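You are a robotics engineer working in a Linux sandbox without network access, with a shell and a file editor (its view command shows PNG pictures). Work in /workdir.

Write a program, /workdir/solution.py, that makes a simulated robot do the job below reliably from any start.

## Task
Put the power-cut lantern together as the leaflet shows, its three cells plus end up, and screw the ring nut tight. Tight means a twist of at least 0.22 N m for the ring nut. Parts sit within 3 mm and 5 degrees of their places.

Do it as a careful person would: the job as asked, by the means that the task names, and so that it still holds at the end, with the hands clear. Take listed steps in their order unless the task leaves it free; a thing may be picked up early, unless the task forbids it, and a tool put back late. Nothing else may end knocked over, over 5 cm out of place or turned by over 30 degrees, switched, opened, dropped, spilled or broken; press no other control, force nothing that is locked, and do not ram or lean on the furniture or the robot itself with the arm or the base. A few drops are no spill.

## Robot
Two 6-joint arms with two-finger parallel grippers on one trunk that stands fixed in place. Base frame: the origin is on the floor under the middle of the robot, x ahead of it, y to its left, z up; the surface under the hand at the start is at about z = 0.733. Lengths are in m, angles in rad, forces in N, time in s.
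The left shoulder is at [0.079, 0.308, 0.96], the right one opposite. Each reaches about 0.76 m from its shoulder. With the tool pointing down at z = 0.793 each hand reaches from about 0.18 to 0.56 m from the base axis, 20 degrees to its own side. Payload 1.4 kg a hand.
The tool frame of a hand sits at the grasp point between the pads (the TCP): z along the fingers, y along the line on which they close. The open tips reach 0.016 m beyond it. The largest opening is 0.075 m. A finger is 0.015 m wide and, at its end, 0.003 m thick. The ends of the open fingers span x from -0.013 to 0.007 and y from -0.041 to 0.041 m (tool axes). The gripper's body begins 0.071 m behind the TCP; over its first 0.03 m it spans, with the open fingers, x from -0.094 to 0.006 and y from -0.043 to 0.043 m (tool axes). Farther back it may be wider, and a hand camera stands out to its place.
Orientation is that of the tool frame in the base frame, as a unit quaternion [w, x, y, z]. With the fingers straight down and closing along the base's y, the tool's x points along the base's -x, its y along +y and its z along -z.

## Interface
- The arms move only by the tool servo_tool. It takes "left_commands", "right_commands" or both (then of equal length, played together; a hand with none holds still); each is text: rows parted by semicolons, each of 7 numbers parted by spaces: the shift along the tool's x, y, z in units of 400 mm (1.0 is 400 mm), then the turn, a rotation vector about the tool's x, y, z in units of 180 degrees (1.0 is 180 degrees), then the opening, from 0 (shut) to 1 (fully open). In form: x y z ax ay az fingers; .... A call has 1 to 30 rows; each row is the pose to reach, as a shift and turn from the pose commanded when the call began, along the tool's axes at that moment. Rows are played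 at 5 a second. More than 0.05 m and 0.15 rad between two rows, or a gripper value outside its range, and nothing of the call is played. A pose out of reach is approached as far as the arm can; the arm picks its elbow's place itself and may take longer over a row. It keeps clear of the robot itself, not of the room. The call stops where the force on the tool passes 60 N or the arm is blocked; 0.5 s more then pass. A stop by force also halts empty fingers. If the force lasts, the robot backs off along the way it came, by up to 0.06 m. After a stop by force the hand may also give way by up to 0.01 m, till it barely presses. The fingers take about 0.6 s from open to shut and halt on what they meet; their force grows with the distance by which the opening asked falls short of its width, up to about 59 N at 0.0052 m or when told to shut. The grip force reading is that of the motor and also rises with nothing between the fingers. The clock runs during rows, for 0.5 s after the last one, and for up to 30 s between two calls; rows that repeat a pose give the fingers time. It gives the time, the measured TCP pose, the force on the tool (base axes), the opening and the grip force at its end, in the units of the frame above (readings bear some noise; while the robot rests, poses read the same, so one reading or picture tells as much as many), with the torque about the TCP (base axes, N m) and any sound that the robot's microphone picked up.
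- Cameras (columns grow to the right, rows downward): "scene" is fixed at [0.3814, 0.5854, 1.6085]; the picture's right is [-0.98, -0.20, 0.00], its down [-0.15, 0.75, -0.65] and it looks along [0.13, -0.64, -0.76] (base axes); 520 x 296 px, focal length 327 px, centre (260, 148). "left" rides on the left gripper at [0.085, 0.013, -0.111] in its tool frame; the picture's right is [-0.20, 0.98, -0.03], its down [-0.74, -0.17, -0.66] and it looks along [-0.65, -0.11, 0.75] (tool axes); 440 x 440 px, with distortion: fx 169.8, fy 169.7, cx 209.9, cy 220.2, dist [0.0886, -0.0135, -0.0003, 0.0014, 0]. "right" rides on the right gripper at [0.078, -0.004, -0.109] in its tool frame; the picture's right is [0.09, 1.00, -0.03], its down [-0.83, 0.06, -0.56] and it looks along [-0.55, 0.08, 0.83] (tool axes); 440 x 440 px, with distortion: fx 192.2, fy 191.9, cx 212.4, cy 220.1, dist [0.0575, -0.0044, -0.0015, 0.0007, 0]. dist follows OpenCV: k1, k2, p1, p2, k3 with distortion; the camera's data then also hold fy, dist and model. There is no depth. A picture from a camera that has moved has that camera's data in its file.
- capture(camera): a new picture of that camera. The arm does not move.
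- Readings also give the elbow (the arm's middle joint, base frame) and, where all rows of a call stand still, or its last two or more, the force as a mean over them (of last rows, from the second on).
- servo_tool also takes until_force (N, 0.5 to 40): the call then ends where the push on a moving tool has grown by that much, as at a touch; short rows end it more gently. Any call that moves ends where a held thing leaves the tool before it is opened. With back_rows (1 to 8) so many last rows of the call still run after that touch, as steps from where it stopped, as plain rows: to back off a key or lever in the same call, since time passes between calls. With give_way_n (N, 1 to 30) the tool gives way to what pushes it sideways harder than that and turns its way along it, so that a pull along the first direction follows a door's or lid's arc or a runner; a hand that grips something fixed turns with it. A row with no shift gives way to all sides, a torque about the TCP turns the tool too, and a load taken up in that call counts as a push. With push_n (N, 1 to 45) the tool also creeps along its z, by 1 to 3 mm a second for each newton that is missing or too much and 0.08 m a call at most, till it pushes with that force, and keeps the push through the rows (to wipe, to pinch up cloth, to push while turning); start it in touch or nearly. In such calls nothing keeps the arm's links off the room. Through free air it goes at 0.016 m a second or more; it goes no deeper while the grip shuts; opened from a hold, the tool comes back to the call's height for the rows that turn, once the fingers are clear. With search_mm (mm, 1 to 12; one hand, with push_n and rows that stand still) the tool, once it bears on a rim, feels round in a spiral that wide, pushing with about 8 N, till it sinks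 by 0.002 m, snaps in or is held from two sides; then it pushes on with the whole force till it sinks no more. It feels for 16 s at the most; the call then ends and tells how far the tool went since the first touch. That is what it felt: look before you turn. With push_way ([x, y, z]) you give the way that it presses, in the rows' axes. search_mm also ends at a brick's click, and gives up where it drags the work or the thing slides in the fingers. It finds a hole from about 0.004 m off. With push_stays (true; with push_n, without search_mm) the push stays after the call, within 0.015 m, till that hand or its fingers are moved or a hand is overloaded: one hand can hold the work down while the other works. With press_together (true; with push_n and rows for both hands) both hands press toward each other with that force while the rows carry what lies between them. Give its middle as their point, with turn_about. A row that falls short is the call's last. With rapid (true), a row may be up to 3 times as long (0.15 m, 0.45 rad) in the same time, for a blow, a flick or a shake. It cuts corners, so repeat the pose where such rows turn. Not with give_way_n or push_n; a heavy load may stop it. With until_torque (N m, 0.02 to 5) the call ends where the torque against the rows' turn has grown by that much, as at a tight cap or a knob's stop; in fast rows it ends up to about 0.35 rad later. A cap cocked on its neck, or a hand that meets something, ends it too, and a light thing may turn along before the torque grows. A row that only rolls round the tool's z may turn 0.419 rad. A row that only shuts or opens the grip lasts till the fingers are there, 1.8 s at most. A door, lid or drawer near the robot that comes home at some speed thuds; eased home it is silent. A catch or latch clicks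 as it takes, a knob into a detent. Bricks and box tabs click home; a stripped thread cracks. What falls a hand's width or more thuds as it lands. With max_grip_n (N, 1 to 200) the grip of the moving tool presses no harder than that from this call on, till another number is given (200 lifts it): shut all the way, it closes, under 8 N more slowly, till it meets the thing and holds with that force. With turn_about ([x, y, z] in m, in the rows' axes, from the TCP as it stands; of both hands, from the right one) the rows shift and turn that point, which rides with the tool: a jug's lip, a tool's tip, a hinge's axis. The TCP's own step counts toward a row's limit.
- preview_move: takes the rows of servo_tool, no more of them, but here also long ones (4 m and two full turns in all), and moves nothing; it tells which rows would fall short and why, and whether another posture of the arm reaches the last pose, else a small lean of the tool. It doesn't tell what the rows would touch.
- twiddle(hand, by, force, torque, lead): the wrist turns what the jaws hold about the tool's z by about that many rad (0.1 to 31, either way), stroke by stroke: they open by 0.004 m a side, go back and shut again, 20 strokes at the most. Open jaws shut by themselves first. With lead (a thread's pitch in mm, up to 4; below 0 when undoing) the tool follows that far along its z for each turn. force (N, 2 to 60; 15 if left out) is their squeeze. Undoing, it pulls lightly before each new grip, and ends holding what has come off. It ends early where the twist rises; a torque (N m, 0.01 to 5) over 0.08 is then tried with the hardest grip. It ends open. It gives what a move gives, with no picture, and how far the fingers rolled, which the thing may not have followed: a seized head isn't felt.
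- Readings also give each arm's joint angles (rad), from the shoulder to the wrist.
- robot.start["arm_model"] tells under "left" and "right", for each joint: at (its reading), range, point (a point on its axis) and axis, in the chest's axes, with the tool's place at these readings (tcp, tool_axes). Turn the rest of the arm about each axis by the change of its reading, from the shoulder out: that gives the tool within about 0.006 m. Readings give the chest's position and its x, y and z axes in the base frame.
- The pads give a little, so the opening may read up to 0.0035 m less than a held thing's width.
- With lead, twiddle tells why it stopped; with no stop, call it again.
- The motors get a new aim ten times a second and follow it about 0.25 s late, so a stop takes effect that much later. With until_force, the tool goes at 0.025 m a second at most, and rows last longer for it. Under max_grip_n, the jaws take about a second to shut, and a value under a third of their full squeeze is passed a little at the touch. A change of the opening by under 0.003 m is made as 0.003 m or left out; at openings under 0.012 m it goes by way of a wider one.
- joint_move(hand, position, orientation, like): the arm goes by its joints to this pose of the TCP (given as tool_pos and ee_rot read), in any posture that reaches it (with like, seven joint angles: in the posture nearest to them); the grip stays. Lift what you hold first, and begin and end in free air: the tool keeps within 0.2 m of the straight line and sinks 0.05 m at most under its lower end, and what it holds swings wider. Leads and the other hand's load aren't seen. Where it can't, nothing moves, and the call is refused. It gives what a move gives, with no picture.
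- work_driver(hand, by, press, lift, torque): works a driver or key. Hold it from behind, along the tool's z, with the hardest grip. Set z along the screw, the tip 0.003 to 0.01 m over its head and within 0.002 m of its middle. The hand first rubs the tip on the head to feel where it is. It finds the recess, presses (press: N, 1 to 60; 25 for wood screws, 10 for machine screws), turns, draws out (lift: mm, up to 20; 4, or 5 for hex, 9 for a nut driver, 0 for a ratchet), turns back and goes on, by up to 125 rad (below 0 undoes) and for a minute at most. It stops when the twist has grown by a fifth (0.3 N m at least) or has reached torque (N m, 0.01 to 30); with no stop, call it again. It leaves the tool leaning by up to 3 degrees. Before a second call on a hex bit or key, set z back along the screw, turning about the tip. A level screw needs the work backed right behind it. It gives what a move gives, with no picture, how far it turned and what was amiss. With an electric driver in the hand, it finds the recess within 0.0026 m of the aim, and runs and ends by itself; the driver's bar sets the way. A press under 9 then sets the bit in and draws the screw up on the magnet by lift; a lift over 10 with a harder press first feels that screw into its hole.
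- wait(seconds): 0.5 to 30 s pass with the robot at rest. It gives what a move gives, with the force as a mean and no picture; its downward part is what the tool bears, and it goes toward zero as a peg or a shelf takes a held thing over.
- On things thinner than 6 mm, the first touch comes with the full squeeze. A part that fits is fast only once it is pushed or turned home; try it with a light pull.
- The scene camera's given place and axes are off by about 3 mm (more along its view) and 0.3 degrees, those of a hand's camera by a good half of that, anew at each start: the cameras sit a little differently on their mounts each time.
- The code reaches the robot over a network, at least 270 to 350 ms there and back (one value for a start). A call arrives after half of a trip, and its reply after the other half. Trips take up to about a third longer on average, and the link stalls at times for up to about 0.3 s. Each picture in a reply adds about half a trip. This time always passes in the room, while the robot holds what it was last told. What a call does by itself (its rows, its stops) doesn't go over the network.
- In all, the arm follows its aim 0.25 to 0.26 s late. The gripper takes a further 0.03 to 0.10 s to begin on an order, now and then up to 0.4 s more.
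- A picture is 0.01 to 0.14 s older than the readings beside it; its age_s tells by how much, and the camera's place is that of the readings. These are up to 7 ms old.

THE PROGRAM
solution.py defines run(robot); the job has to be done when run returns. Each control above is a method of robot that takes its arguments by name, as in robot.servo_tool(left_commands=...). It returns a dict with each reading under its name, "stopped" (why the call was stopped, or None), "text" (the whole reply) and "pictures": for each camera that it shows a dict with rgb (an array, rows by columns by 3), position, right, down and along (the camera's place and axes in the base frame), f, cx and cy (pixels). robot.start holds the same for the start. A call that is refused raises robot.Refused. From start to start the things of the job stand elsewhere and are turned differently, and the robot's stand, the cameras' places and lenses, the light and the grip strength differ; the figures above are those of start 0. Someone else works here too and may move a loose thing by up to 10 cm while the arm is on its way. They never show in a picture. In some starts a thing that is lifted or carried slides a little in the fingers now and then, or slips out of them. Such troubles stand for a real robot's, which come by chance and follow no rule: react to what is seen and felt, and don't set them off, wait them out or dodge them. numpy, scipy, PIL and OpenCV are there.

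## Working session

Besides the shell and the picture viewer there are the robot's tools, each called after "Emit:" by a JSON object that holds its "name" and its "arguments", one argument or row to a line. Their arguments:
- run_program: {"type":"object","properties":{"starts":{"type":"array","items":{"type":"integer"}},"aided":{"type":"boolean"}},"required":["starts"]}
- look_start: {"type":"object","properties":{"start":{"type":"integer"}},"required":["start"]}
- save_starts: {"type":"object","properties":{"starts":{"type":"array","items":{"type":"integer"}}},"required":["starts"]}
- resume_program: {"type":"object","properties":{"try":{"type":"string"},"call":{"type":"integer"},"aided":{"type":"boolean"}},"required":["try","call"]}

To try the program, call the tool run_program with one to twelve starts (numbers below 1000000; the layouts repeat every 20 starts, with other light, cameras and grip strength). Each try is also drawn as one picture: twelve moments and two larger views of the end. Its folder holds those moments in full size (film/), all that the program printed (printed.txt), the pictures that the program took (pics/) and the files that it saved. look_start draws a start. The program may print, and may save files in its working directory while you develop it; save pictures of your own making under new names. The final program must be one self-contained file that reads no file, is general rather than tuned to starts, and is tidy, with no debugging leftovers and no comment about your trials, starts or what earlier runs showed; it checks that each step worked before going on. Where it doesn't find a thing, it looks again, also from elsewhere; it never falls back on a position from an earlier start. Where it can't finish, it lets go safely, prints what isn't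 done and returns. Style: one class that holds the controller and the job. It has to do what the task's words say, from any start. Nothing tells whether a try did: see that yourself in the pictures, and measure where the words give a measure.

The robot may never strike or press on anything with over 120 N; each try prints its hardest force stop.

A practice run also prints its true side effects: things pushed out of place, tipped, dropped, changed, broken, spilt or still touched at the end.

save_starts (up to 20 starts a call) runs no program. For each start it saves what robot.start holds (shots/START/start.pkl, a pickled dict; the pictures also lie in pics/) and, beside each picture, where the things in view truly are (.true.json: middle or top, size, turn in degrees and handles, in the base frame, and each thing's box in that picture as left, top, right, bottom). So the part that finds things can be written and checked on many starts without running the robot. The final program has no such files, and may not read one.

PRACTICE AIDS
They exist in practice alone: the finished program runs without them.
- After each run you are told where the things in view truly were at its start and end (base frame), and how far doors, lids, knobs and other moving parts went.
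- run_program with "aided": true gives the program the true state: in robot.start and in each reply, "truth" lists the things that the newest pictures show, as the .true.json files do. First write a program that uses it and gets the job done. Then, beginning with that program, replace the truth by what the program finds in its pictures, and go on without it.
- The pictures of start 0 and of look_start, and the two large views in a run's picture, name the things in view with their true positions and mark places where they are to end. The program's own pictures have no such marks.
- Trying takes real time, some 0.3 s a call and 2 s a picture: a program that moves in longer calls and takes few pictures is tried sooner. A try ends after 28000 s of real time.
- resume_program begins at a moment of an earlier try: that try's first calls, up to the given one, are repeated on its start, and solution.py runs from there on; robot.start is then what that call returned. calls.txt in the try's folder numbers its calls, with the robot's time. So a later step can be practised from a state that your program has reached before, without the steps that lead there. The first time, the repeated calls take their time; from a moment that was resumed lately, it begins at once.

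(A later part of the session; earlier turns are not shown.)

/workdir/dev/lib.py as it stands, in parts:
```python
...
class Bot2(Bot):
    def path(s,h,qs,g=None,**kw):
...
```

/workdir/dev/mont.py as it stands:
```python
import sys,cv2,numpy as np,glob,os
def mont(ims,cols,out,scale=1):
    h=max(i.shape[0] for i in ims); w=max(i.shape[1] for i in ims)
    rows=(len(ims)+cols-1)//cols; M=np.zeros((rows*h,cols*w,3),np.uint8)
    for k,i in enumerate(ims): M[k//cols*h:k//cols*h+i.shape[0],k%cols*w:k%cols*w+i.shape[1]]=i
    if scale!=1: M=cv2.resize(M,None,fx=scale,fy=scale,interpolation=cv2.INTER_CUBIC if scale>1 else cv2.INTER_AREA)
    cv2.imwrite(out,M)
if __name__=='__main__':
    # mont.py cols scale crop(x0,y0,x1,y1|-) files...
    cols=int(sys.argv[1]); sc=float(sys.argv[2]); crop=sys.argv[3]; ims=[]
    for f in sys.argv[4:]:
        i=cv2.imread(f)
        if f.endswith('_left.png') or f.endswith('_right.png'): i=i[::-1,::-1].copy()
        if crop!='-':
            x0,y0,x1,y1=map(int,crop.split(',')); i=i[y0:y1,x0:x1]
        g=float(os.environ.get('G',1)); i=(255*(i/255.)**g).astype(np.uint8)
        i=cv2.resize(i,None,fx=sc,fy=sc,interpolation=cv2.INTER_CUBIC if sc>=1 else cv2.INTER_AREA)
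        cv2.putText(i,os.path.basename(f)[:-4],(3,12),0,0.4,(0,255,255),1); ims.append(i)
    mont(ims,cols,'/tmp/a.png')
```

View /tmp/a.png

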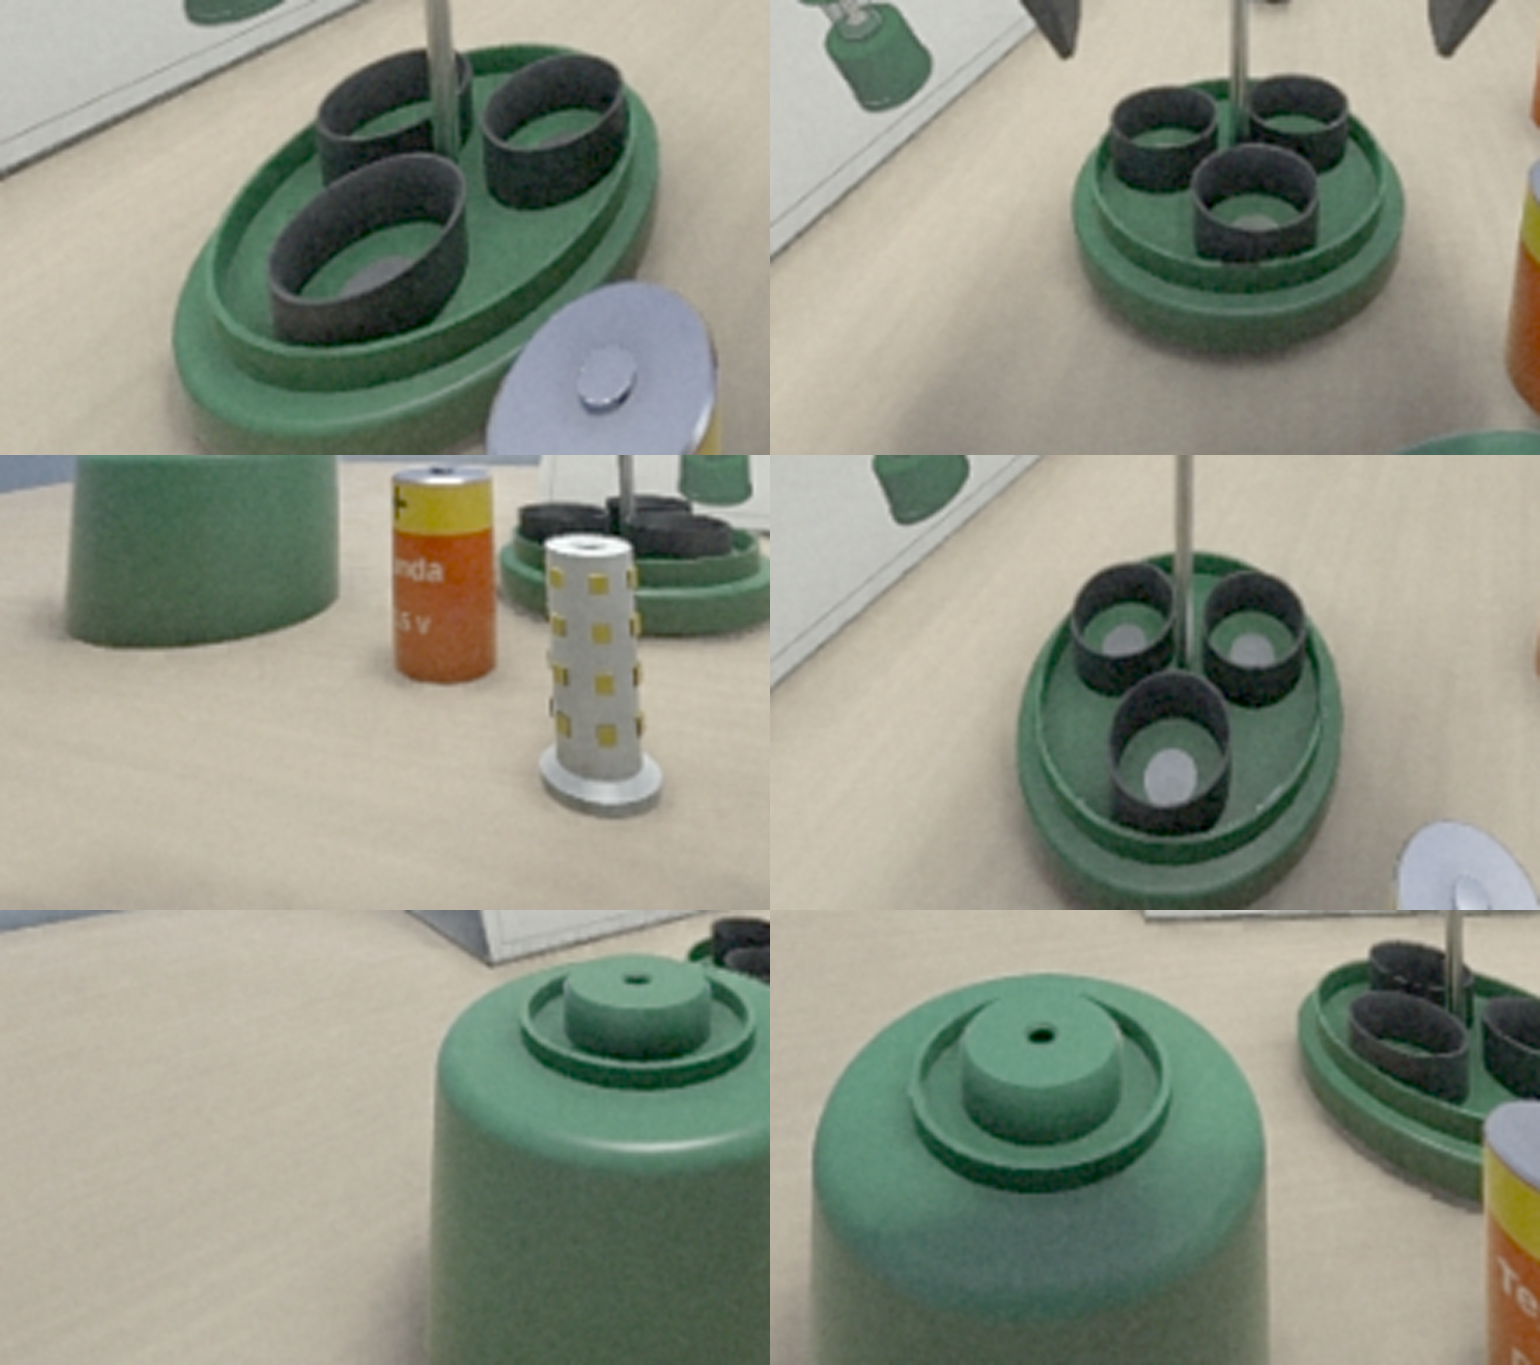

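```bash
cd /workdir; cat > src/00_head.py <<'E'
"""Put the power-cut lantern together: cells, housing, light tower, globe, hood and ring nut.

Every part is a turned shape whose outline is fitted to the edges in the pictures. The hands
are steered by what their cameras see, since the arms' own readings are some millimetres and
degrees off. Lengths are in metres and angles in radians, unless a name says otherwise.
"""
from types import SimpleNamespace as Record

import cv2
import numpy as np
from numpy.linalg import norm
from scipy.spatial import ConvexHull
from scipy.spatial.transform import Rotation

MM = 0.001
DEG = np.pi / 180
X, Y, Z = np.eye(3)

# The arm. Its joints are: swing, shoulder, elbow, wrist pitch, wrist yaw and roll.
ARM_ROOT = np.array([0.06, 0.3, 0.9602])
SHOULDER, UPPER_ARM, WRIST = 0.02, 0.264, 0.074
FOREARM, FOREARM_BEND = np.hypot(0.245, 0.06), np.arctan2(0.06, 0.245)
WRIST_TO_TCP = np.array([0.044, 0.0, 0.1663])
TOOL_AHEAD = np.array([-Z, Y, X]).T
TOOL_DOWN = np.array([-X, Y, -Z]).T
JOINT_LOW = np.array([-1.7, -1.0, 0.36, -1.46, -1.42, -1.98])
JOINT_HIGH = np.array([1.7, 1.95, 2.85, 1.46, 1.42, 1.98])
# A joint rests this far behind its command, and sinks this far under the arm's weight.
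JOINT_LAG = np.array([6.7, 26.0, 17.5, 25.5, 19.0, 14.5]) / 1000
JOINT_SAG = np.array([0.0, 3.5, 4.0, 0.5, 0.0, 0.0]) / 1000

# Profiles of the parts in mm: "radius height colour" for each corner, from the foot outward
# and up. The colour is that of the face that begins there; a capital marks a visible edge.
# g: green, k: black, m: metal, r: red, y: yellow, w: white, c: clear.
PROFILES = {
    "plate": "0 0 g, 56 0 g, 56 10 g, 55.3 11.4 g, 54 12 g, 50 12 G, 50 19 G, 48 19 G, 48 12 G, 0 12 g",
    "rod": "3 12 m, 3 183 m, 2 184 m, 0 184 m",
    "cup": "19.5 12 K, 19.5 26 k, 17.8 26 k, 17.8 12.1 G, 9 12.1 M, 0 12.1 m",
    "cell": "0 0 r, 16.5 0 r, 16.5 43 Y, 16.5 58.5 M, 16 59.5 m, 0 59.5 m",
    "housing": "0 60 g, 52 60 g, 52 0 g, 55 0 g, 55 60 g, 53.5 64 g, 50 66 g, 31.5 66 G, 31.5 71 G,"
               "29.5 71 G, 29.5 66 g, 17.5 66 G, 17.5 78 G, 3.6 78 K, 3.6 60 k",
    "tower": "3.6 0 w, 13 0 w, 13 3 w, 9 4 w, 9 50 W, 3.6 50 K, 3.6 0 k",
    "globe": "27.5 0 C, 27.5 68 C",
    "hood": "3.6 0 g, 24 0 g, 24 5 g, 46 5 g, 46 6.5 g, 17.5 16 G, 17.5 28 G, 3.6 28 K, 3.6 0 k",
    "nut": "0 0 k, 13 0 k, 14 1 k, 14 13 k, 13 14 k, 0 14 k",
}
CUP_PLACES = 26 * MM * np.array([[np.cos(a), np.sin(a), 0] for a in np.array([90, 210, 330]) * DEG])


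E
cat > src/10_math.py <<'E'
def turn(vector):
    """Rotation matrices from rotation vectors."""
    return Rotation.from_rotvec(vector).as_matrix()


def spin(axis, angle):
    """Rotation matrices about one axis."""
    return turn(np.multiply.outer(angle, axis))


def twist(matrix):
    """Rotation vectors from rotation matrices."""
    return Rotation.from_matrix(matrix).as_rotvec()


def unit(vector):
    return vector / (norm(vector, axis=-1, keepdims=True) + 1e-12)


def aim(yaw, tilt):
    """Tool axes with the fingers leaning out from straight down by tilt, toward yaw."""
    return spin(Z, yaw) @ spin(Y, -tilt) @ TOOL_DOWN


def pose(place, axes=np.eye(3)):
    """4 x 4 matrices from places and axes."""
    place = np.asarray(place, float)
    result = np.zeros(np.broadcast_shapes(place.shape[:-1], axes.shape[:-2]) + (4, 4))
    result[..., :3, :3], result[..., :3, 3], result[..., 3, 3] = axes, place, 1
    return result


def place_of(frame):
    return frame[..., :3, 3]


def axes_of(frame):
    return frame[..., :3, :3]


def inverse(frame):
    return np.linalg.inv(frame)


def carry(frame, points):
    """Points given in a frame, in the axes in which that frame is given."""
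    return points @ np.swapaxes(axes_of(frame), -1, -2) + (
        place_of(frame) if frame.ndim == 2 else place_of(frame)[:, None])


def nudge(step, pivot):
    """The motion made of a shift step[:3] and a turn step[3:] about pivot."""
    axes = turn(step[3:])
    return pose(pivot + step[:3] - axes @ pivot, axes)


E
cat > src/20_init.py <<'E'
class LanternJob:
    """The controller of both arms and the job that it does."""

    def __init__(self, robot):
        self.robot = robot
        self.reply = robot.start
        self.solids = {name: self.read_profile(text) for name, text in PROFILES.items()}
        self.things = []
        self.table = 0.73
        self.arms = [self.make_arm("left", 1), self.make_arm("right", -1)]

    def make_arm(self, name, side):
        arm = Record(name=name, side=side, opening=1.0, held=None, grip=None,
                     flaws=np.zeros(16), sightings=[], trim=np.zeros(6))
        arm.command = self.joints(arm)
        arm.mount = inverse(self.read_pose(arm)) @ self.camera_pose(self.reply["pictures"][name])
        return arm

E
cat > src/30_kin.py <<'E'
    # ---------------------------------------------------------------- kinematics

    @staticmethod
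    def chain(arm, joints):
        """The tool's pose, and the places of shoulder, elbow and the two wrist centres."""
        swing, shoulder, elbow, pitch, yaw, roll = np.asarray(joints).T
        slope = shoulder + elbow + pitch - np.pi / 2
        fore = shoulder + elbow - FOREARM_BEND
        out = np.cumsum([SHOULDER + 0 * swing, UPPER_ARM * np.sin(shoulder),
                         FOREARM * np.sin(fore), WRIST * np.cos(slope)], 0)
        up = np.cumsum([0 * swing, UPPER_ARM * np.cos(shoulder),
                        FOREARM * np.cos(fore), -WRIST * np.sin(slope)], 0)
        links = ARM_ROOT * [1, arm.side, 1] + np.stack(
            [out * np.cos(swing), out * np.sin(swing), up], -1)
        axes = spin(Z, swing) @ spin(Y, slope) @ spin(Z, yaw) @ spin(X, roll) @ TOOL_AHEAD
        return pose(links[3] + axes @ WRIST_TO_TCP, axes), links

    @staticmethod
    def unchain(arm, tool):
        """The joint angles at which the tool reads this pose; nan beyond reach."""
        centre = place_of(tool) - axes_of(tool) @ WRIST_TO_TCP - ARM_ROOT * [1, arm.side, 1]
        swing = np.arctan2(centre[..., 1], centre[..., 0])
        rest = spin(Z, -swing) @ axes_of(tool) @ TOOL_AHEAD.T
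        slope = (np.arctan2(-rest[..., 2, 0], rest[..., 0, 0]) + 2) % (2 * np.pi) - 2
        yaw = np.arcsin(np.clip(rest[..., 1, 0], -1, 1))
        roll = np.arctan2(-rest[..., 1, 2], rest[..., 1, 1])
        out = np.hypot(centre[..., 0], centre[..., 1]) - SHOULDER - WRIST * np.cos(slope)
        up = centre[..., 2] + WRIST * np.sin(slope)
        cosine = (out ** 2 + up ** 2 - UPPER_ARM ** 2 - FOREARM ** 2) / (2 * UPPER_ARM * FOREARM)
        fold = np.arccos(np.clip(cosine, -1, 1))
        shoulder = np.arctan2(out, up) - np.arctan2(FOREARM * np.sin(fold),
                                                    UPPER_ARM + FOREARM * np.cos(fold))
        elbow = fold + FOREARM_BEND
        return np.stack([swing, shoulder, elbow, slope + np.pi / 2 - shoulder - elbow, yaw, roll], -1)

    def read_pose(self, arm):
        w, x, y, z = self.reply[arm.name + "_ee_rot"]
        return pose(self.reply[arm.name + "_tool_pos"], Rotation.from_quat([x, y, z, w]).as_matrix())

    def jacobian(self, arm, joints):
        """How the tool shifts and turns with each joint."""
        tools = self.chain(arm, joints + 1e-5 * np.eye(7, 6))[0]
        return np.hstack([place_of(tools[:6]) - place_of(tools[6]),
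                          twist(axes_of(tools[:6]) @ axes_of(tools[6]).T)]).T / 1e-5

    def joints(self, arm):
        """The joint angles as read, sharpened by the finer reading of the tool's pose."""
        swing, shoulder, _, elbow, pitch, yaw, roll = self.reply[arm.name + "_joint angles"]
        joints = np.array([-arm.side * swing, shoulder, elbow, pitch,
                           arm.side * (yaw - np.pi / 2), -arm.side * roll])
        read, tool = self.read_pose(arm), self.chain(arm, joints)[0]
        weight = np.array([10, 10, 10, 1, 1, 1])
        miss = weight * np.r_[place_of(read) - place_of(tool), twist(axes_of(read) @ axes_of(tool).T)]
        slopes = weight[:, None] * self.jacobian(arm, joints)
        return joints + np.linalg.solve(slopes.T @ slopes + np.eye(6), slopes.T @ miss)

    def width(self, arm):
        return self.reply[arm.name + "_width"]

E
cat > src/50_vision.py <<'E'
    # ---------------------------------------------------------------- pictures

    @staticmethod
    def camera_pose(picture):
        axes = np.array([picture["right"], picture["down"], picture["along"]]).T
        return pose(picture["position"], turn(twist(axes)))

    def make_view(self, picture, camera, screens):
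        """A picture with its camera's pose, the hands' parts that screen it, and its colour maps."""
        image = cv2.GaussianBlur(np.asarray(picture["rgb"], np.float32), (0, 0), 0.6)
        return Record(image=image, pose=camera, screens=screens,
                      focus=np.array([picture["f"], picture.get("fy", picture["f"])]),
                      centre=np.array([picture["cx"], picture["cy"]]) - 0.5,
                      lens=np.asarray(picture.get("dist", np.zeros(5))), maps=None)

    @staticmethod
    def project(view, points):
        """Pixels of points, and whether each lies in the picture."""
        local = (points - place_of(view.pose)) @ axes_of(view.pose)
        depth = np.maximum(local[..., 2], 1e-3)
        x, y = np.clip(local[..., 0] / depth, -3, 3), np.clip(local[..., 1] / depth, -3, 3)
        k1, k2, p1, p2, k3 = view.lens
        r2 = x * x + y * y
        scale = 1 + r2 * (k1 + r2 * (k2 + r2 * k3))
        pixels = view.centre + view.focus * np.stack(
            [x * scale + 2 * p1 * x * y + p2 * (r2 + 2 * x * x),
             y * scale + 2 * p2 * x * y + p1 * (r2 + 2 * y * y)], -1)
        size = np.array(view.image.shape[1::-1])
        return pixels, (local[..., 2] > 0.02) & (r2 < 2.6) & ((pixels > 2) & (pixels < size - 3)).all(-1)

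    @staticmethod
    def sample(image, pixels, method=cv2.INTER_LINEAR):
        return cv2.remap(image, pixels.astype(np.float32), None, method, borderMode=cv2.BORDER_REPLICATE)

    @staticmethod
    def hand_blocks(width):
        """Corners of the convex blocks that make up a hand, in its tool frame."""
        half = width / MM / 2
        finger = [(7, 0, 16), (7, 3, 16), (-6, 0, 16), (-6, 3, 16), (7, 0, -62), (7, 25, -62),
                  (7, 25, -48), (-74, 0, -62), (-74, 20, -62)]
        blocks = [[(x, side * (half + y), z) for x, y, z in finger] for side in (-1, 1)]
        span = max(43, half + 25)
        blocks.append([(x, y, z) for x in (-94, 7) for y in (-span, span) for z in (-59, -88)])
        blocks.append([(x, y, z) for x in (-100, -16) for y in (-30, 30) for z in (-88, -210)])
        return [np.array(block) * MM for block in blocks]

    def hand_screens(self, tool, width, margin):
        """The planes round each block of a hand at this pose."""
        return [ConvexHull(carry(tool, block)).equations - [0, 0, 0, margin]
                for block in self.hand_blocks(width)]

    # ---------------------------------------------------------------- shapes

    @staticmethod
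    def read_profile(text):
        corners = [corner.split() for corner in text.split(",")]
        points = np.array([corner[:2] for corner in corners], float) * MM
        along = unit(np.diff(points, axis=0))
        return Record(points=points, normals=along[:, ::-1] * [1, -1],
                      sharp=np.array([corner[2].isupper() for corner in corners]),
                      colours=[corner[2].lower() for corner in corners],
                      clear=corners[0][2] == "C")

    def pieces(self, thing):
        """The turned solids of a thing with their poses."""
        if thing.kind != "base":
            return [(self.solids[thing.kind], thing.pose)]
        return [(self.solids["plate"], thing.pose), (self.solids["rod"], thing.pose)] + [
            (self.solids["cup"], thing.pose @ pose(place)) for place in CUP_PLACES]

    @staticmethod
    def solid_edges(solid, eye, spacing):
        """Points, tangents and outward normals along the edges that a solid shows to an eye."""
        radius, height = solid.points.T
        counts = np.where(radius > 0, np.maximum(8, 2 * np.pi * radius / spacing), 0).astype(int)
        corner = np.repeat(np.arange(len(radius)), counts)
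        angle = np.concatenate([np.arange(n) * 2 * np.pi / max(n, 1) for n in counts])
        out = np.c_[np.cos(angle), np.sin(angle), 0 * angle]
        toward = np.c_[out @ eye - radius[corner], eye[2] - height[corner]]
        before = solid.normals[np.maximum(corner - 1, 0)]
        after = solid.normals[np.minimum(corner, len(radius) - 2)]
        facing = ((before * toward).sum(1) > 0) * 1 + ((after * toward).sum(1) > 0)
        convex = before[:, 0] * after[:, 1] > before[:, 1] * after[:, 0]
        keep = (facing == 1) & convex | (facing == 2) & solid.sharp[corner] | solid.clear
        mean = unit(before + after)
        edges = [np.hstack([out * radius[corner, None] + Z * height[corner, None], np.cross(Z, out),
                            out * mean[:, :1] + Z * mean[:, 1:]])[keep]]
        for start, end, normal in zip(solid.points, solid.points[1:], solid.normals):
            cosine = (normal @ start - normal[1] * eye[2]) / (normal[0] * np.hypot(*eye[:2]) + 1e-12)
            count = int(norm(end - start) / spacing)
            if abs(cosine) >= 1 or count < 1 or normal[0] <= 0:
                continue
            line = start + np.outer((np.arange(count) + 0.5) / count, end - start)
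            for side in (-1, 1):
                angle = np.arctan2(eye[1], eye[0]) + side * np.arccos(cosine)
                plane = np.array([[np.cos(angle), np.sin(angle), 0], Z])
                ways = np.r_[unit(end - start) @ plane, normal @ plane]
                edges.append(np.hstack([line @ plane, np.tile(ways, (count, 1))]))
        return np.split(np.vstack(edges), 3, axis=1)

    @staticmethod
    def solid_hides(solid, eye, points):
        """Whether the solid stands between each point and the eye."""
        hides = np.zeros(len(points), bool)
        rays = unit(eye - points)
        middle = Z * solid.points[:, 1].mean()
        near = norm(np.cross(middle - points, rays), axis=1) < norm(solid.points - middle[1:], axis=1).max()
        (x, y, z), (u, v, w) = points[near].T[:, :, None], rays[near].T[:, :, None]
        (radius, height), (out, up) = solid.points[:-1].T, np.diff(solid.points, axis=0).T
        offset, slope = radius * up + (z - height) * out, w * out
        a = (u * u + v * v) * up ** 2 - slope ** 2 + 1e-20
        b = (x * u + y * v) * up ** 2 - offset * slope
        c = (x * x + y * y) * up ** 2 - offset ** 2
        square = np.where(up == 0, 0, b * b - a * c)
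        for sign in (-1, 1):
            way = (-b + sign * np.sqrt(np.maximum(square, 0))) / a
            share = ((np.hypot(x + way * u, y + way * v) - radius) * out
                     + (z + way * w - height) * up) / (out ** 2 + up ** 2)
            hides[near] |= ((square >= 0) & (way > 0) & (share >= 0) & (share <= 1)
                            & (way < norm(eye - points[near], axis=1)[:, None])).any(1)
        return hides

    def visible(self, view, points, things=()):
        """Whether each point is in the picture, behind no hand and none of the things."""
        seen = self.project(view, points)[1]
        local = carry(inverse(view.pose), points)
        for planes in view.screens:
            slope = local @ planes[:, :3].T
            cut = -planes[:, 3] / np.where(slope == 0, 1e-12, slope)
            seen &= (np.where(slope < 0, cut, 0).max(1, initial=0)
                     >= np.where(slope >= 0, cut, 1).min(1, initial=1))
        for thing in things:
            for solid, frame in self.pieces(thing):
                if not solid.clear and seen.any():
                    back = inverse(frame)
                    seen[seen] = ~self.solid_hides(solid, carry(back, place_of(view.pose)),
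                                                   carry(back, points[seen]))
        return seen

    def outline(self, view, things, others=(), pitch=2.5):
        """Points and tangents on the visible edges of things, about pitch pixels apart."""
        edges = []
        for thing in things:
            for solid, frame in self.pieces(thing):
                eye = carry(inverse(frame), place_of(view.pose))
                spacing = pitch * max(norm(eye - Z * solid.points[:, 1].mean()), 0.08) / view.focus[0]
                points, tangents, normals = self.solid_edges(solid, eye, spacing)
                edges.append(np.hstack([carry(frame, points), tangents @ axes_of(frame).T,
                                        carry(frame, points + 0.15 * MM * normals)]))
        points, tangents, lifted = np.split(np.vstack(edges), 3, axis=1)
        seen = self.visible(view, lifted, list(things) + list(others))
        return points[seen], tangents[seen]

    def edge_pixels(self, view, points, tangents):
        """Pixels of edge points and the directions across the edges there."""
        pixels = self.project(view, points)[0]
        along = unit(self.project(view, points + 0.1 * MM * tangents)[0] - pixels)
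        return pixels, along[..., ::-1] * [1, -1]

    # ---------------------------------------------------------------- fitting

    def crossings(self, view, pixels, across, span):
        """Offsets and strengths (0 to 1) of the edges met across each pixel, within span."""
        offsets = np.arange(-span - 1.5, span + 1.6, 0.5)
        lines = pixels[:, None] + offsets[:, None] * across[:, None]
        along = across[:, None, ::-1] * [1, -1]
        colour = sum(self.sample(view.image, lines + side * along, cv2.INTER_CUBIC)
                     for side in (-1, 0, 1)) / 3
        slope = norm(colour[:, 2:] - colour[:, :-2], axis=2)
        left, middle, right = slope[:, :-2], slope[:, 1:-1], slope[:, 2:]
        peak = (middle > left) & (middle >= right)
        shift = 0.25 * (right - left) / np.maximum(2 * middle - left - right, 1e-6)
        contrast = (middle / (3 + 0.06 * colour[:, 2:-2].mean(2))) ** 2
        return offsets[2:-2] + peak * shift, peak * contrast / (1 + contrast)

    def edge_terms(self, view, things, others, pivot, span):
        """For each outline point: how it moves across its edge with a nudge, and the edges near it."""
        points, tangents = self.outline(view, things, others)
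        if len(points) == 0:
            points = np.zeros((0, int(4 * span) + 3))
            return np.zeros((0, 6)), points, points
        pixels, across = self.edge_pixels(view, points, tangents)
        moved = self.project(view, points[:, None] + 1e-5 * np.eye(3))[0] - pixels[:, None]
        shifts = (moved * across[:, None]).sum(2) / 1e-5
        return (np.hstack([shifts, np.cross(points - pivot, shifts)]),
                *self.crossings(view, pixels, across, span))

    def fit(self, views, things, freedom, pivot, others=(), span=6):
        """Move things as one body till their outlines lie on the pictures' edges.

        The columns of freedom are the nudges to be expected, one standard deviation each.
        Gives the motion, its covariance, the number of outline points and the share that match.
        """
        state = np.zeros(freedom.shape[1])
        for reach in [span] + [r for r in (6, 3) if r < span] + [2]:
            begin = state
            motion = nudge(freedom @ state, pivot)
            moved = [Record(kind=thing.kind, pose=motion @ thing.pose) for thing in things]
            terms = [self.edge_terms(view, moved, others, pivot, reach) for view in views]
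            slopes, offsets, strengths = (np.vstack(term) for term in zip(*terms))
            slopes = slopes @ freedom
            for blur in np.geomspace(reach / 2, max(reach / 6, 0.5), 8):
                misses = offsets - (slopes @ (state - begin))[:, None]
                shares = strengths * np.exp(-0.5 * (misses / blur) ** 2)
                weights = shares / (0.25 + shares.sum(1, keepdims=True)) / (2 * blur) ** 2
                stiffness = (slopes.T * weights.sum(1)) @ slopes + np.eye(len(state))
                state = state + np.linalg.solve(stiffness, slopes.T @ (weights * misses).sum(1) - state)
        return Record(motion=nudge(freedom @ state, pivot), count=len(slopes), strain=norm(state),
                      spread=freedom @ np.linalg.solve(stiffness, freedom.T),
                      match=shares.max(1).sum() / max(len(slopes), 1))

    def maps(self, view):
        """Per pixel: the edge's strength and doubled direction, and how green, red and dark it is."""
        if view.maps is None:
            image = view.image
            scale = 3 + 0.06 * image.mean(2, keepdims=True)
            dx, dy = (cv2.Sobel(image, cv2.CV_32F, a, 1 - a) / 8 / scale for a in (1, 0))
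            power = 1 + (dx * dx + dy * dy).sum(2)
            edges = np.dstack([(dx * dx - dy * dy).sum(2) / power, 2 * (dx * dy).sum(2) / power])
            red, green, blue = np.moveaxis(np.log(image + 6), 2, 0)
            view.maps = Record(edges=edges,
                               g=np.clip(np.minimum(green - red - 0.1, green - blue) / 0.15, 0, 1),
                               r=np.clip((np.minimum(red - green - 0.4, red - blue - 0.7)) / 0.2, 0, 1))
        return view.maps

    def edge_score(self, view, pixels, across):
        """From -1 (an edge runs crosswise) to 1 (a strong edge runs as expected)."""
        found = self.sample(self.maps(view).edges, pixels)
        u, v = across[..., 0], across[..., 1]
        return found[..., 0] * (u * u - v * v) + found[..., 1] * 2 * u * v

    def faces(self, thing, eye, colour, spacing=7 * MM):
        """Points on the faces of this colour that are turned to the eye."""
        found = [np.zeros((0, 3))]
        for solid, frame in self.pieces(thing):
            for start, end, normal, paint in zip(solid.points, solid.points[1:], solid.normals, solid.colours):
                count = int(np.pi * (start[0] + end[0]) * norm(end - start) / spacing ** 2)
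                if paint == colour and count:
                    order = np.arange(count)
                    radius, height = (start + np.outer((order + 0.5) / count, end - start) + 0.2 * MM * normal).T
                    out = np.c_[np.cos(2.4 * order), np.sin(2.4 * order), 0 * order]
                    points = carry(frame, out * radius[:, None] + Z * height[:, None])
                    normals = (out * normal[0] + Z * normal[1]) @ axes_of(frame).T
                    found.append(points[((eye - points) * normals).sum(1) > 0])
        return np.vstack(found)

    def best_shift(self, view, things, others, span):
        """The shift in pixels, up to span, that lays the things best on their edges and colours."""
        steps = np.arange(-span, span + 0.1, 1.0 if span < 16 else 1.5)
        shifts = np.dstack(np.meshgrid(steps, steps)).reshape(-1, 1, 2)
        pixels, across = self.edge_pixels(view, *self.outline(view, things, others, 4))
        if len(pixels) == 0:
            return np.zeros(2)
        score = self.edge_score(view, pixels + shifts, across).mean(1)
        tints = []
        for colour in "gr":
            points = np.vstack([self.faces(thing, place_of(view.pose), colour) for thing in things])
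            points = points[self.visible(view, points, list(things) + list(others))]
            if len(points):
                tints.append(self.sample(getattr(self.maps(view), colour), self.project(view, points)[0] + shifts))
        if tints:
            score += 0.5 * np.hstack(tints).mean(1)
        return shifts[np.argmax(score - 0.05 * (shifts[:, 0] ** 2).sum(1) / span ** 2), 0]

E
cat > dev/build.sh <<'E'
#!/bin/bash
cd /workdir; cat src/*.py > dev/job.py; python3 -m py_compile dev/job.py
E
chmod +x dev/build.sh; dev/build.sh
cat > dev/off.py <<'E'
import sys,pickle,time,glob; sys.path.insert(0,'/workdir/dev')
from job import *
import job
from mont import mont
np.set_printoptions(precision=2,suppress=True,linewidth=170)
def things_of(T):
    out=[]
    for t in T:
        k=t['name'].split()[-1]
        if k=='leaflet': continue
        c=np.array(t['centre'],float); R=spin(Z,t['yaw']*DEG)
        if t['tilt']>60 and t['tilt']<120: R=R@spin(Y,t['tilt']*DEG); c=c-R[:,2]*t['size'][2]/2
        else: c[2]=t['foot_top_z'][0]
        out.append(Record(kind=k,pose=pose(c,R)))
    return out
def draw(J,view,things,scale=2,others=(),crop=None,gamma=.7,col=(0,0,255)):
    im=(255*(np.clip(view.image[:,:,::-1],0,255)/255.)**gamma).astype(np.uint8); im=cv2.resize(im,None,fx=scale,fy=scale,interpolation=cv2.INTER_CUBIC)
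    px=np.zeros((0,2))
    if things:
        px=J.project(view,J.outline(view,things,others)[0])[0]
        for p in px: cv2.circle(im,tuple(np.round(((p+.5)*scale-.5)*16).astype(int)),10,col,-1,cv2.LINE_AA,4)
    if crop and len(px):
        c=((px.min(0)+px.max(0))/2*scale); im=cv2.getRectSubPix(im,crop,tuple(np.round(c)+.5))
    return im[::-1,::-1].copy() if view.image.shape[0]==440 else im
E
cat > dev/cal1.py <<'E'
from off import *
def load(s):
    d=pickle.load(open(f'/workdir/runs/010_start{s}/data.pkl','rb')); J=LanternJob(Record(start=d['start'])); V=[]
    for e in d['pics']:
        if e['cam']=='scene': continue
        J.reply=e['r']; arm=J.arms[e['cam']=='right']; oth=J.arms[e['cam']!='right']; cam=J.camera_pose(e['pic'])
        v=J.make_view(e['pic'],cam,J.hand_screens(inverse(arm.mount),.075,.004)+J.hand_screens(inverse(cam)@J.read_pose(oth),.075,.02))
        v.arm=arm; v.q=J.joints(arm); v.things=things_of(e['truth']); v.read=cam.copy(); v.s=s; v.e=e; V.append(v)
    return J,V
def loc(J,v):
    th=[t for t in v.things if t.kind in('base','housing','hood','cell','tower')]
    sh=J.best_shift(v,th,(),30)/v.focus
    v.pose=v.pose@pose([0,0,0],turn([sh[1]*.8,-sh[0]*.8,0]))
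    sh=J.best_shift(v,th,(),10)/v.focus
    v.pose=v.pose@pose([0,0,0],turn([sh[1]*.8,-sh[0]*.8,0]))
    for sp in (14,8):
        r=J.fit([v],th,np.diag([.01]*3+[.05]*3),place_of(v.pose),span=sp); v.pose=inverse(r.motion)@v.pose
    v.match=r.match; return r
if __name__=='__main__':
    J,V=load(4); ims=[]
    for v in V[4:50:4]:
        t=time.time(); r=loc(J,v); print(r.match,r.count,round(time.time()-t,2)); ims.append(draw(J,v,v.things,1.4)[200:])
    mont(ims,3,'/tmp/a.png')
E
cd dev; timeout 300 python3 cal1.py
```

```text
0.4643929954325199 886 0.21
0.4714801777624647 775 0.18
0.45649130683171146 969 0.2
0.4261422641575238 826 0.18
0.3862105618341479 911 0.18
0.4484735431810059 733 0.16
0.4844021833219099 536 0.13
0.4577054478758182 654 0.16
0.39534470965894564 531 0.14
0.40509858406827476 680 0.16
0.49644877945206406 520 0.14
0.44025280555924795 667 0.16
```

View /tmp/a.png

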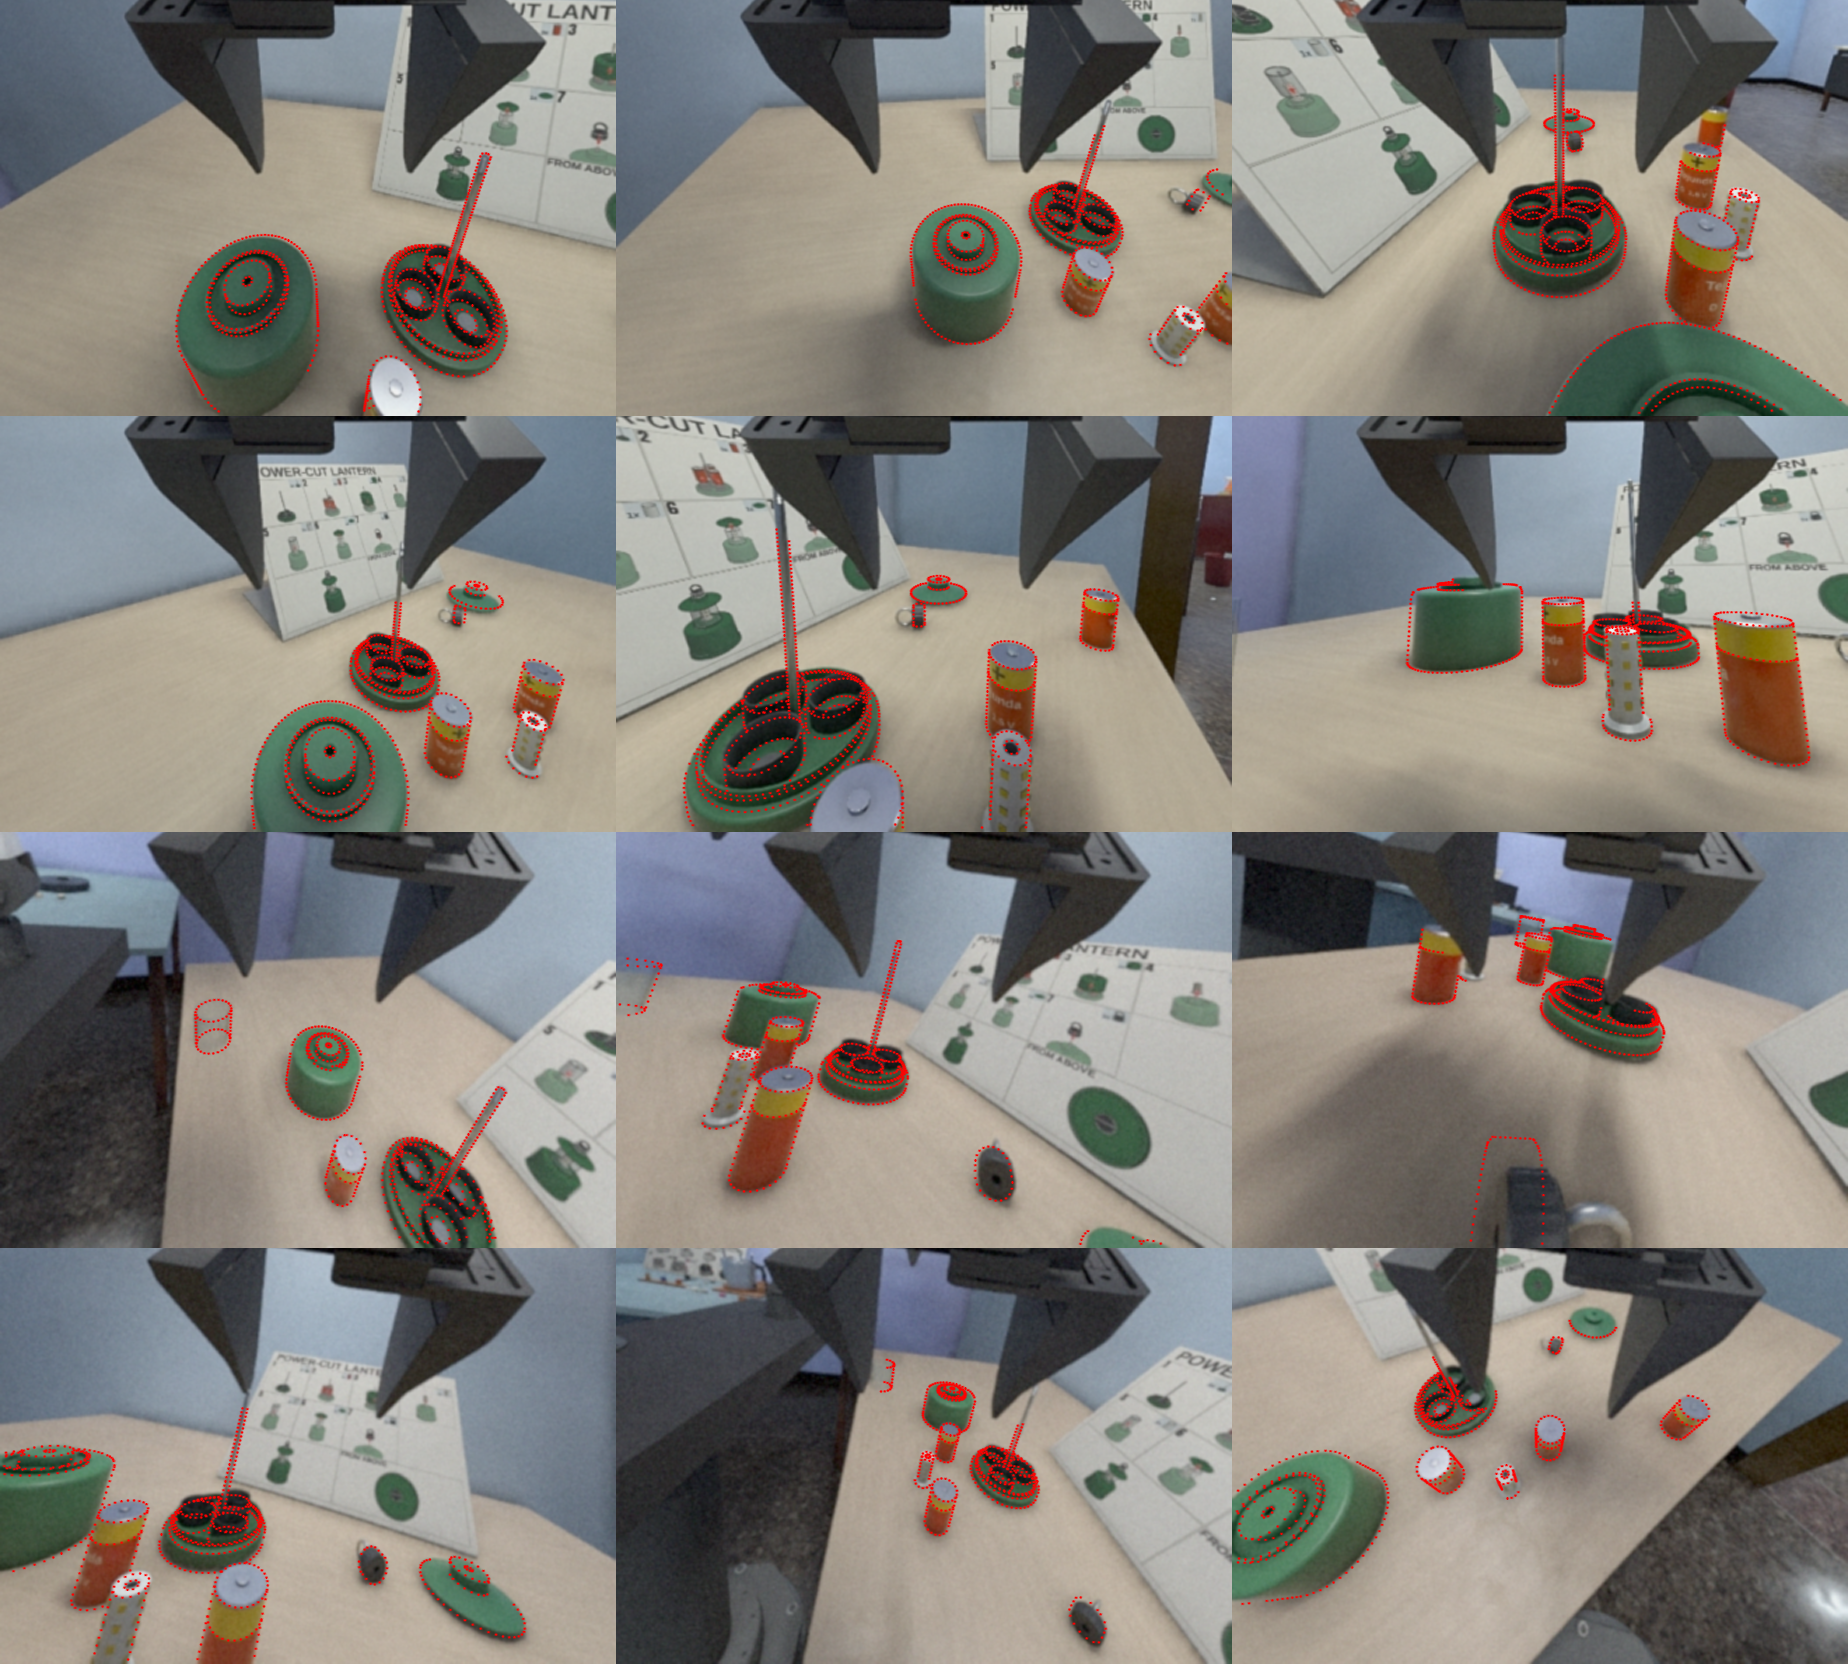

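```bash
cd /workdir/dev; cat > cal2.py <<'E'
from cal1 import *
import scipy.sparse as sp, scipy.sparse.linalg as spl
TP={
 "plate":"0 0 g, {pR0} 0 g, {pR} {pz0} g, {pR} {pz1} g, {pr2} {pz2} g, {pr3} {pz} g, {lR} {pz} G, {lRt} {lz} G, {lr} {lz} G, {lr} {fz} G, 0 {fz} g",
 "rod":"{rr} 12 m, {rr} 183 m, 2 184 m, 0 184 m",
 "cup":"{cR} {fz} K, {cR} {cz} k, {cr} {cz} k, {cr0} {cf} G, {dr} {cf} M, 0 {cf} m",
 "cell":"0 0 r, {eR} 0 r, {eR} {ey} Y, {eR} {em} M, {et} {ez} m, 0 {ez} m",
 "housing":"0 58 g, 52 58 g, 52 0 g, {hR0} 0 g, {hR} {hz0} g, {hr1} {hz1} g, {hr2} {hz2} g, {kR} {hz} G, {kR} {kz} G, {kr} {kz} G, {kr} {hf} g, {bR} {hf} G, {bR} {bz} G, {bh} {bz} K, {bh} 58 k",
 "tower":"3.6 0 w, {tF} 0 w, {tF} {tf} w, {tR} {tg} w, {tR} {tz} W, {th} {tz} K, 3.6 0 k",
 "globe":"{gR} {g0} C, {gR} {gz} C",
 "hood":"3.6 0 g, 24 0 g, 24 {o0} g, {oR} {o0} g, {oR} {o1} g, {oK} {o2} G, {oK} {oz} G, {oh} {oz} K, 3.6 0 k",
 "nut":"0 {n0} k, {nr} {n0} k, {nR} {n1} k, {nR} {n2} k, {nr} {n3} k, 0 {n3} k"}
P0=dict(pR0=55.5,pR=56,pz0=1,pz1=10,pr2=55.3,pz2=11.4,pr3=54,pz=12,lR=50,lRt=50,lz=20,lr=48,fz=12,rr=3,cR=19.5,cz=28,cr=18,cr0=17.5,cf=12.2,dr=9,eR=16.5,ey=43,em=58.5,et=16,ez=59.5,
 hR0=55,hR=55,hz0=60,hr1=53.5,hz1=64,hr2=50,hz2=66,hz=66,kR=31.5,kz=71,kr=29.5,hf=66,bR=17.5,bz=78,bh=3.6,tF=13,tf=3,tg=4,tR=9,tz=50,th=3.6,gR=27.5,g0=0,gz=68,o0=5,oR=46,o1=6.5,oK=17.5,o2=16,oz=28,oh=3.6,n0=0,nr=13,nR=14,n1=1,n2=13,n3=14,cup=26)
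names=list(P0)
def solids(P): return {k:LanternJob.read_profile(t.format(**P)) for k,t in TP.items()}
def setP(Js,P):
    S=solids(P)
    for J in Js: J.solids=S
    job.CUP_PLACES[:]=unit(job.CUP_PLACES)*P['cup']*MM
    return S
if __name__=='__main__':
    P=dict(P0); D=[load(s) for s in (2,4,13,16)]; Js=[d[0] for d in D]; setP(Js,P); objs={}
    for J,V in D:
        for v in V:
            v.things=[objs.setdefault((v.s,t.kind,tuple(np.round(place_of(t.pose),2))),t) for t in v.things]; loc(J,v)
    ol=list(objs.values())
    for i,t in enumerate(ol): t.id=i; t.p0=place_of(t.pose).copy()
    for it,blur in enumerate((1.5,1.5,1.2,1,1,.8,.8,.7,.6,.6,.5,.5,.5,.5,.5,.5)):
        S=setP(Js,P); dS={k:np.stack([(solids({**P,n:P[n]+1})[k].points-S[k].points) for n in names],-1) for k in S}
        N=len(names)+3*len(ol); H=np.zeros((N,N)); g=np.zeros(N); keep=[]; ms=[]
        for J,V in D:
          for v in V:
            if it in(3,6,9):
                if v.match<.4: v.pose=v.read.copy()
                loc(J,v)
            if v.match<.36: continue
            A=[];W=[];M=[]; piv=place_of(v.pose)
            for t in v.things:
                pts,tan=J.outline(v,[t],[o for o in v.things if o is not t])
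                if len(pts)<5: continue
                px,ac=J.edge_pixels(v,pts,tan); sh=((J.project(v,pts[:,None]+1e-5*np.eye(3))[0]-px[:,None])*ac[:,None]).sum(2)/1e-5
                off,st=J.crossings(v,px,ac,4); s_=st*np.exp(-.5*(off/blur)**2); w=s_/(.25+s_.sum(1,keepdims=True)); ms.append(s_.max(1))
                a=np.zeros((len(pts),N+6)); a[:,N:]=np.c_[sh,np.cross(pts-piv,sh)]; k=len(names)+3*t.id; a[:,k:k+2]=sh[:,:2]*MM; a[:,k+2]=np.cross(pts-place_of(t.pose),sh)[:,2]*DEG
                best=np.full(len(pts),9.)
                for so,fr in J.pieces(t):
                    key=[k for k in S if S[k] is so][0]; L=carry(inverse(fr),pts); rz=np.c_[np.hypot(L[:,0],L[:,1]),L[:,2]]; out=unit(L*[1,1,0])@axes_of(fr).T
                    d=np.diff(so.points,axis=0); u=np.clip(((rz[:,None]-so.points[:-1])*d).sum(2)/(d*d).sum(1),0,1); e=norm(rz[:,None]-so.points[:-1]-u[...,None]*d,axis=2); i=e.argmin(1); u=u[np.arange(len(i)),i][:,None,None]; e=e.min(1)
                    dv=dS[key][i]*(1-u)+dS[key][i+1]*u; jj=dv[:,0]*(out*sh).sum(1)[:,None]+dv[:,1]*(sh@axes_of(fr)[:,2])[:,None]
                    if key=='cup': jj[:,-1]=sh@unit(place_of(fr)-place_of(t.pose))*MM
                    m=e<best; a[m,:len(names)]=jj[m]; best=np.minimum(best,e)
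                far=1 if norm(place_of(t.pose)-piv)<.3 else .3
                A.append(a); W.append(w.sum(1)*far); M.append((w*off).sum(1)*far)
            A=np.vstack(A);W=np.concatenate(W);M=np.concatenate(M); h=(A.T*W)@A; b=A.T@M; Ci=np.linalg.inv(h[N:,N:]+np.eye(6)*1e2)
            H+=h[:N,:N]-h[:N,N:]@Ci@h[N:,:N]; g+=b[:N]-h[:N,N:]@Ci@b[N:]; keep.append((v,Ci,h[N:,:N],b[N:]))
        pr=np.r_[[3.]*len(names),[300,300,30]*len(ol)]; x0=np.r_[[P[n]-P0[n] for n in names],np.ravel([np.r_[(place_of(t.pose)-t.p0)[:2]/MM,0] for t in ol])]
        x=np.linalg.solve(H+np.diag(pr),g-pr*x0)
        for n,dx in zip(names,x): P[n]+=dx
        for t in ol: k=len(names)+3*t.id; t.pose=nudge(np.r_[x[k:k+2]*MM,0,0,0,x[k+2]*DEG],place_of(t.pose))@t.pose
        for v,Ci,h,b in keep: v.pose=inverse(nudge(Ci@(b-h@x),place_of(v.pose)))@v.pose
        print(it,len(keep),np.concatenate(ms).mean().round(3),end=' | ')
    print(); print({k:round(float(v),1) for k,v in P.items()})
    print(np.array([(place_of(t.pose)-t.p0)[:2]/MM for t in ol]).std(0))
    pickle.dump((P,[[(v.pose,v.match,v.things) for v in V] for J,V in D]),open('cal2.pkl','wb'))
E
time timeout 570 python3 cal2.py
```

```text
0 204 0.761 | 1 204 0.795 | 2 204 0.778 | 3 208 0.771 | 4 208 0.78 | 5 208 0.743 | 6 208 0.748 | 7 208 0.725 | 8 208 0.693 | 9 208 0.687 | 10 208 0.647 | 11 208 0.661 | 12 208 0.603 | 13 208 0.614 | 14 208 0.607 | 15 208 0.612 | 
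{'pR0': 52.7, 'pR': 55.5, 'pz0': 2.5, 'pz1': 10.0, 'pr2': 55.9, 'pz2': 12.9, 'pr3': 54.5, 'pz': 15.3, 'lR': 49.1, 'lRt': 49.0, 'lz': 23.5, 'lr': 49.0, 'fz': 13.4, 'rr': 2.8, 'cR': 18.9, 'cz': 27.8, 'cr': 17.2, 'cr0': 17.5, 'cf': 12.2, 'dr': 9.0, 'eR': 16.2, 'ey': 41.9, 'em': 57.5, 'et': 15.9, 'ez': 58.3, 'hR0': 53.6, 'hR': 52.7, 'hz0': 60.4, 'hr1': 52.2, 'hz1': 63.3, 'hr2': 49.9, 'hz2': 65.9, 'hz': 65.8, 'kR': 29.7, 'kz': 71.0, 'kr': 29.5, 'hf': 64.3, 'bR': 18.6, 'bz': 77.5, 'bh': 3.6, 'tF': 12.9, 'tf': 2.9, 'tg': 4.0, 'tR': 9.5, 'tz': 49.6, 'th': 3.3, 'gR': 27.3, 'g0': -0.4, 'gz': 67.8, 'o0': 5.0, 'oR': 46.0, 'o1': 6.4, 'oK': 18.0, 'o2': 15.7, 'oz': 26.4, 'oh': 3.4, 'n0': 0.2, 'nr': 12.7, 'nR': 14.1, 'n1': 1.7, 'n2': 12.6, 'n3': 15.3, 'cup': 27.5}
[0.06 0.05]
real	3m49.669s
user	5m59.681s
sys	0m2.870s
```

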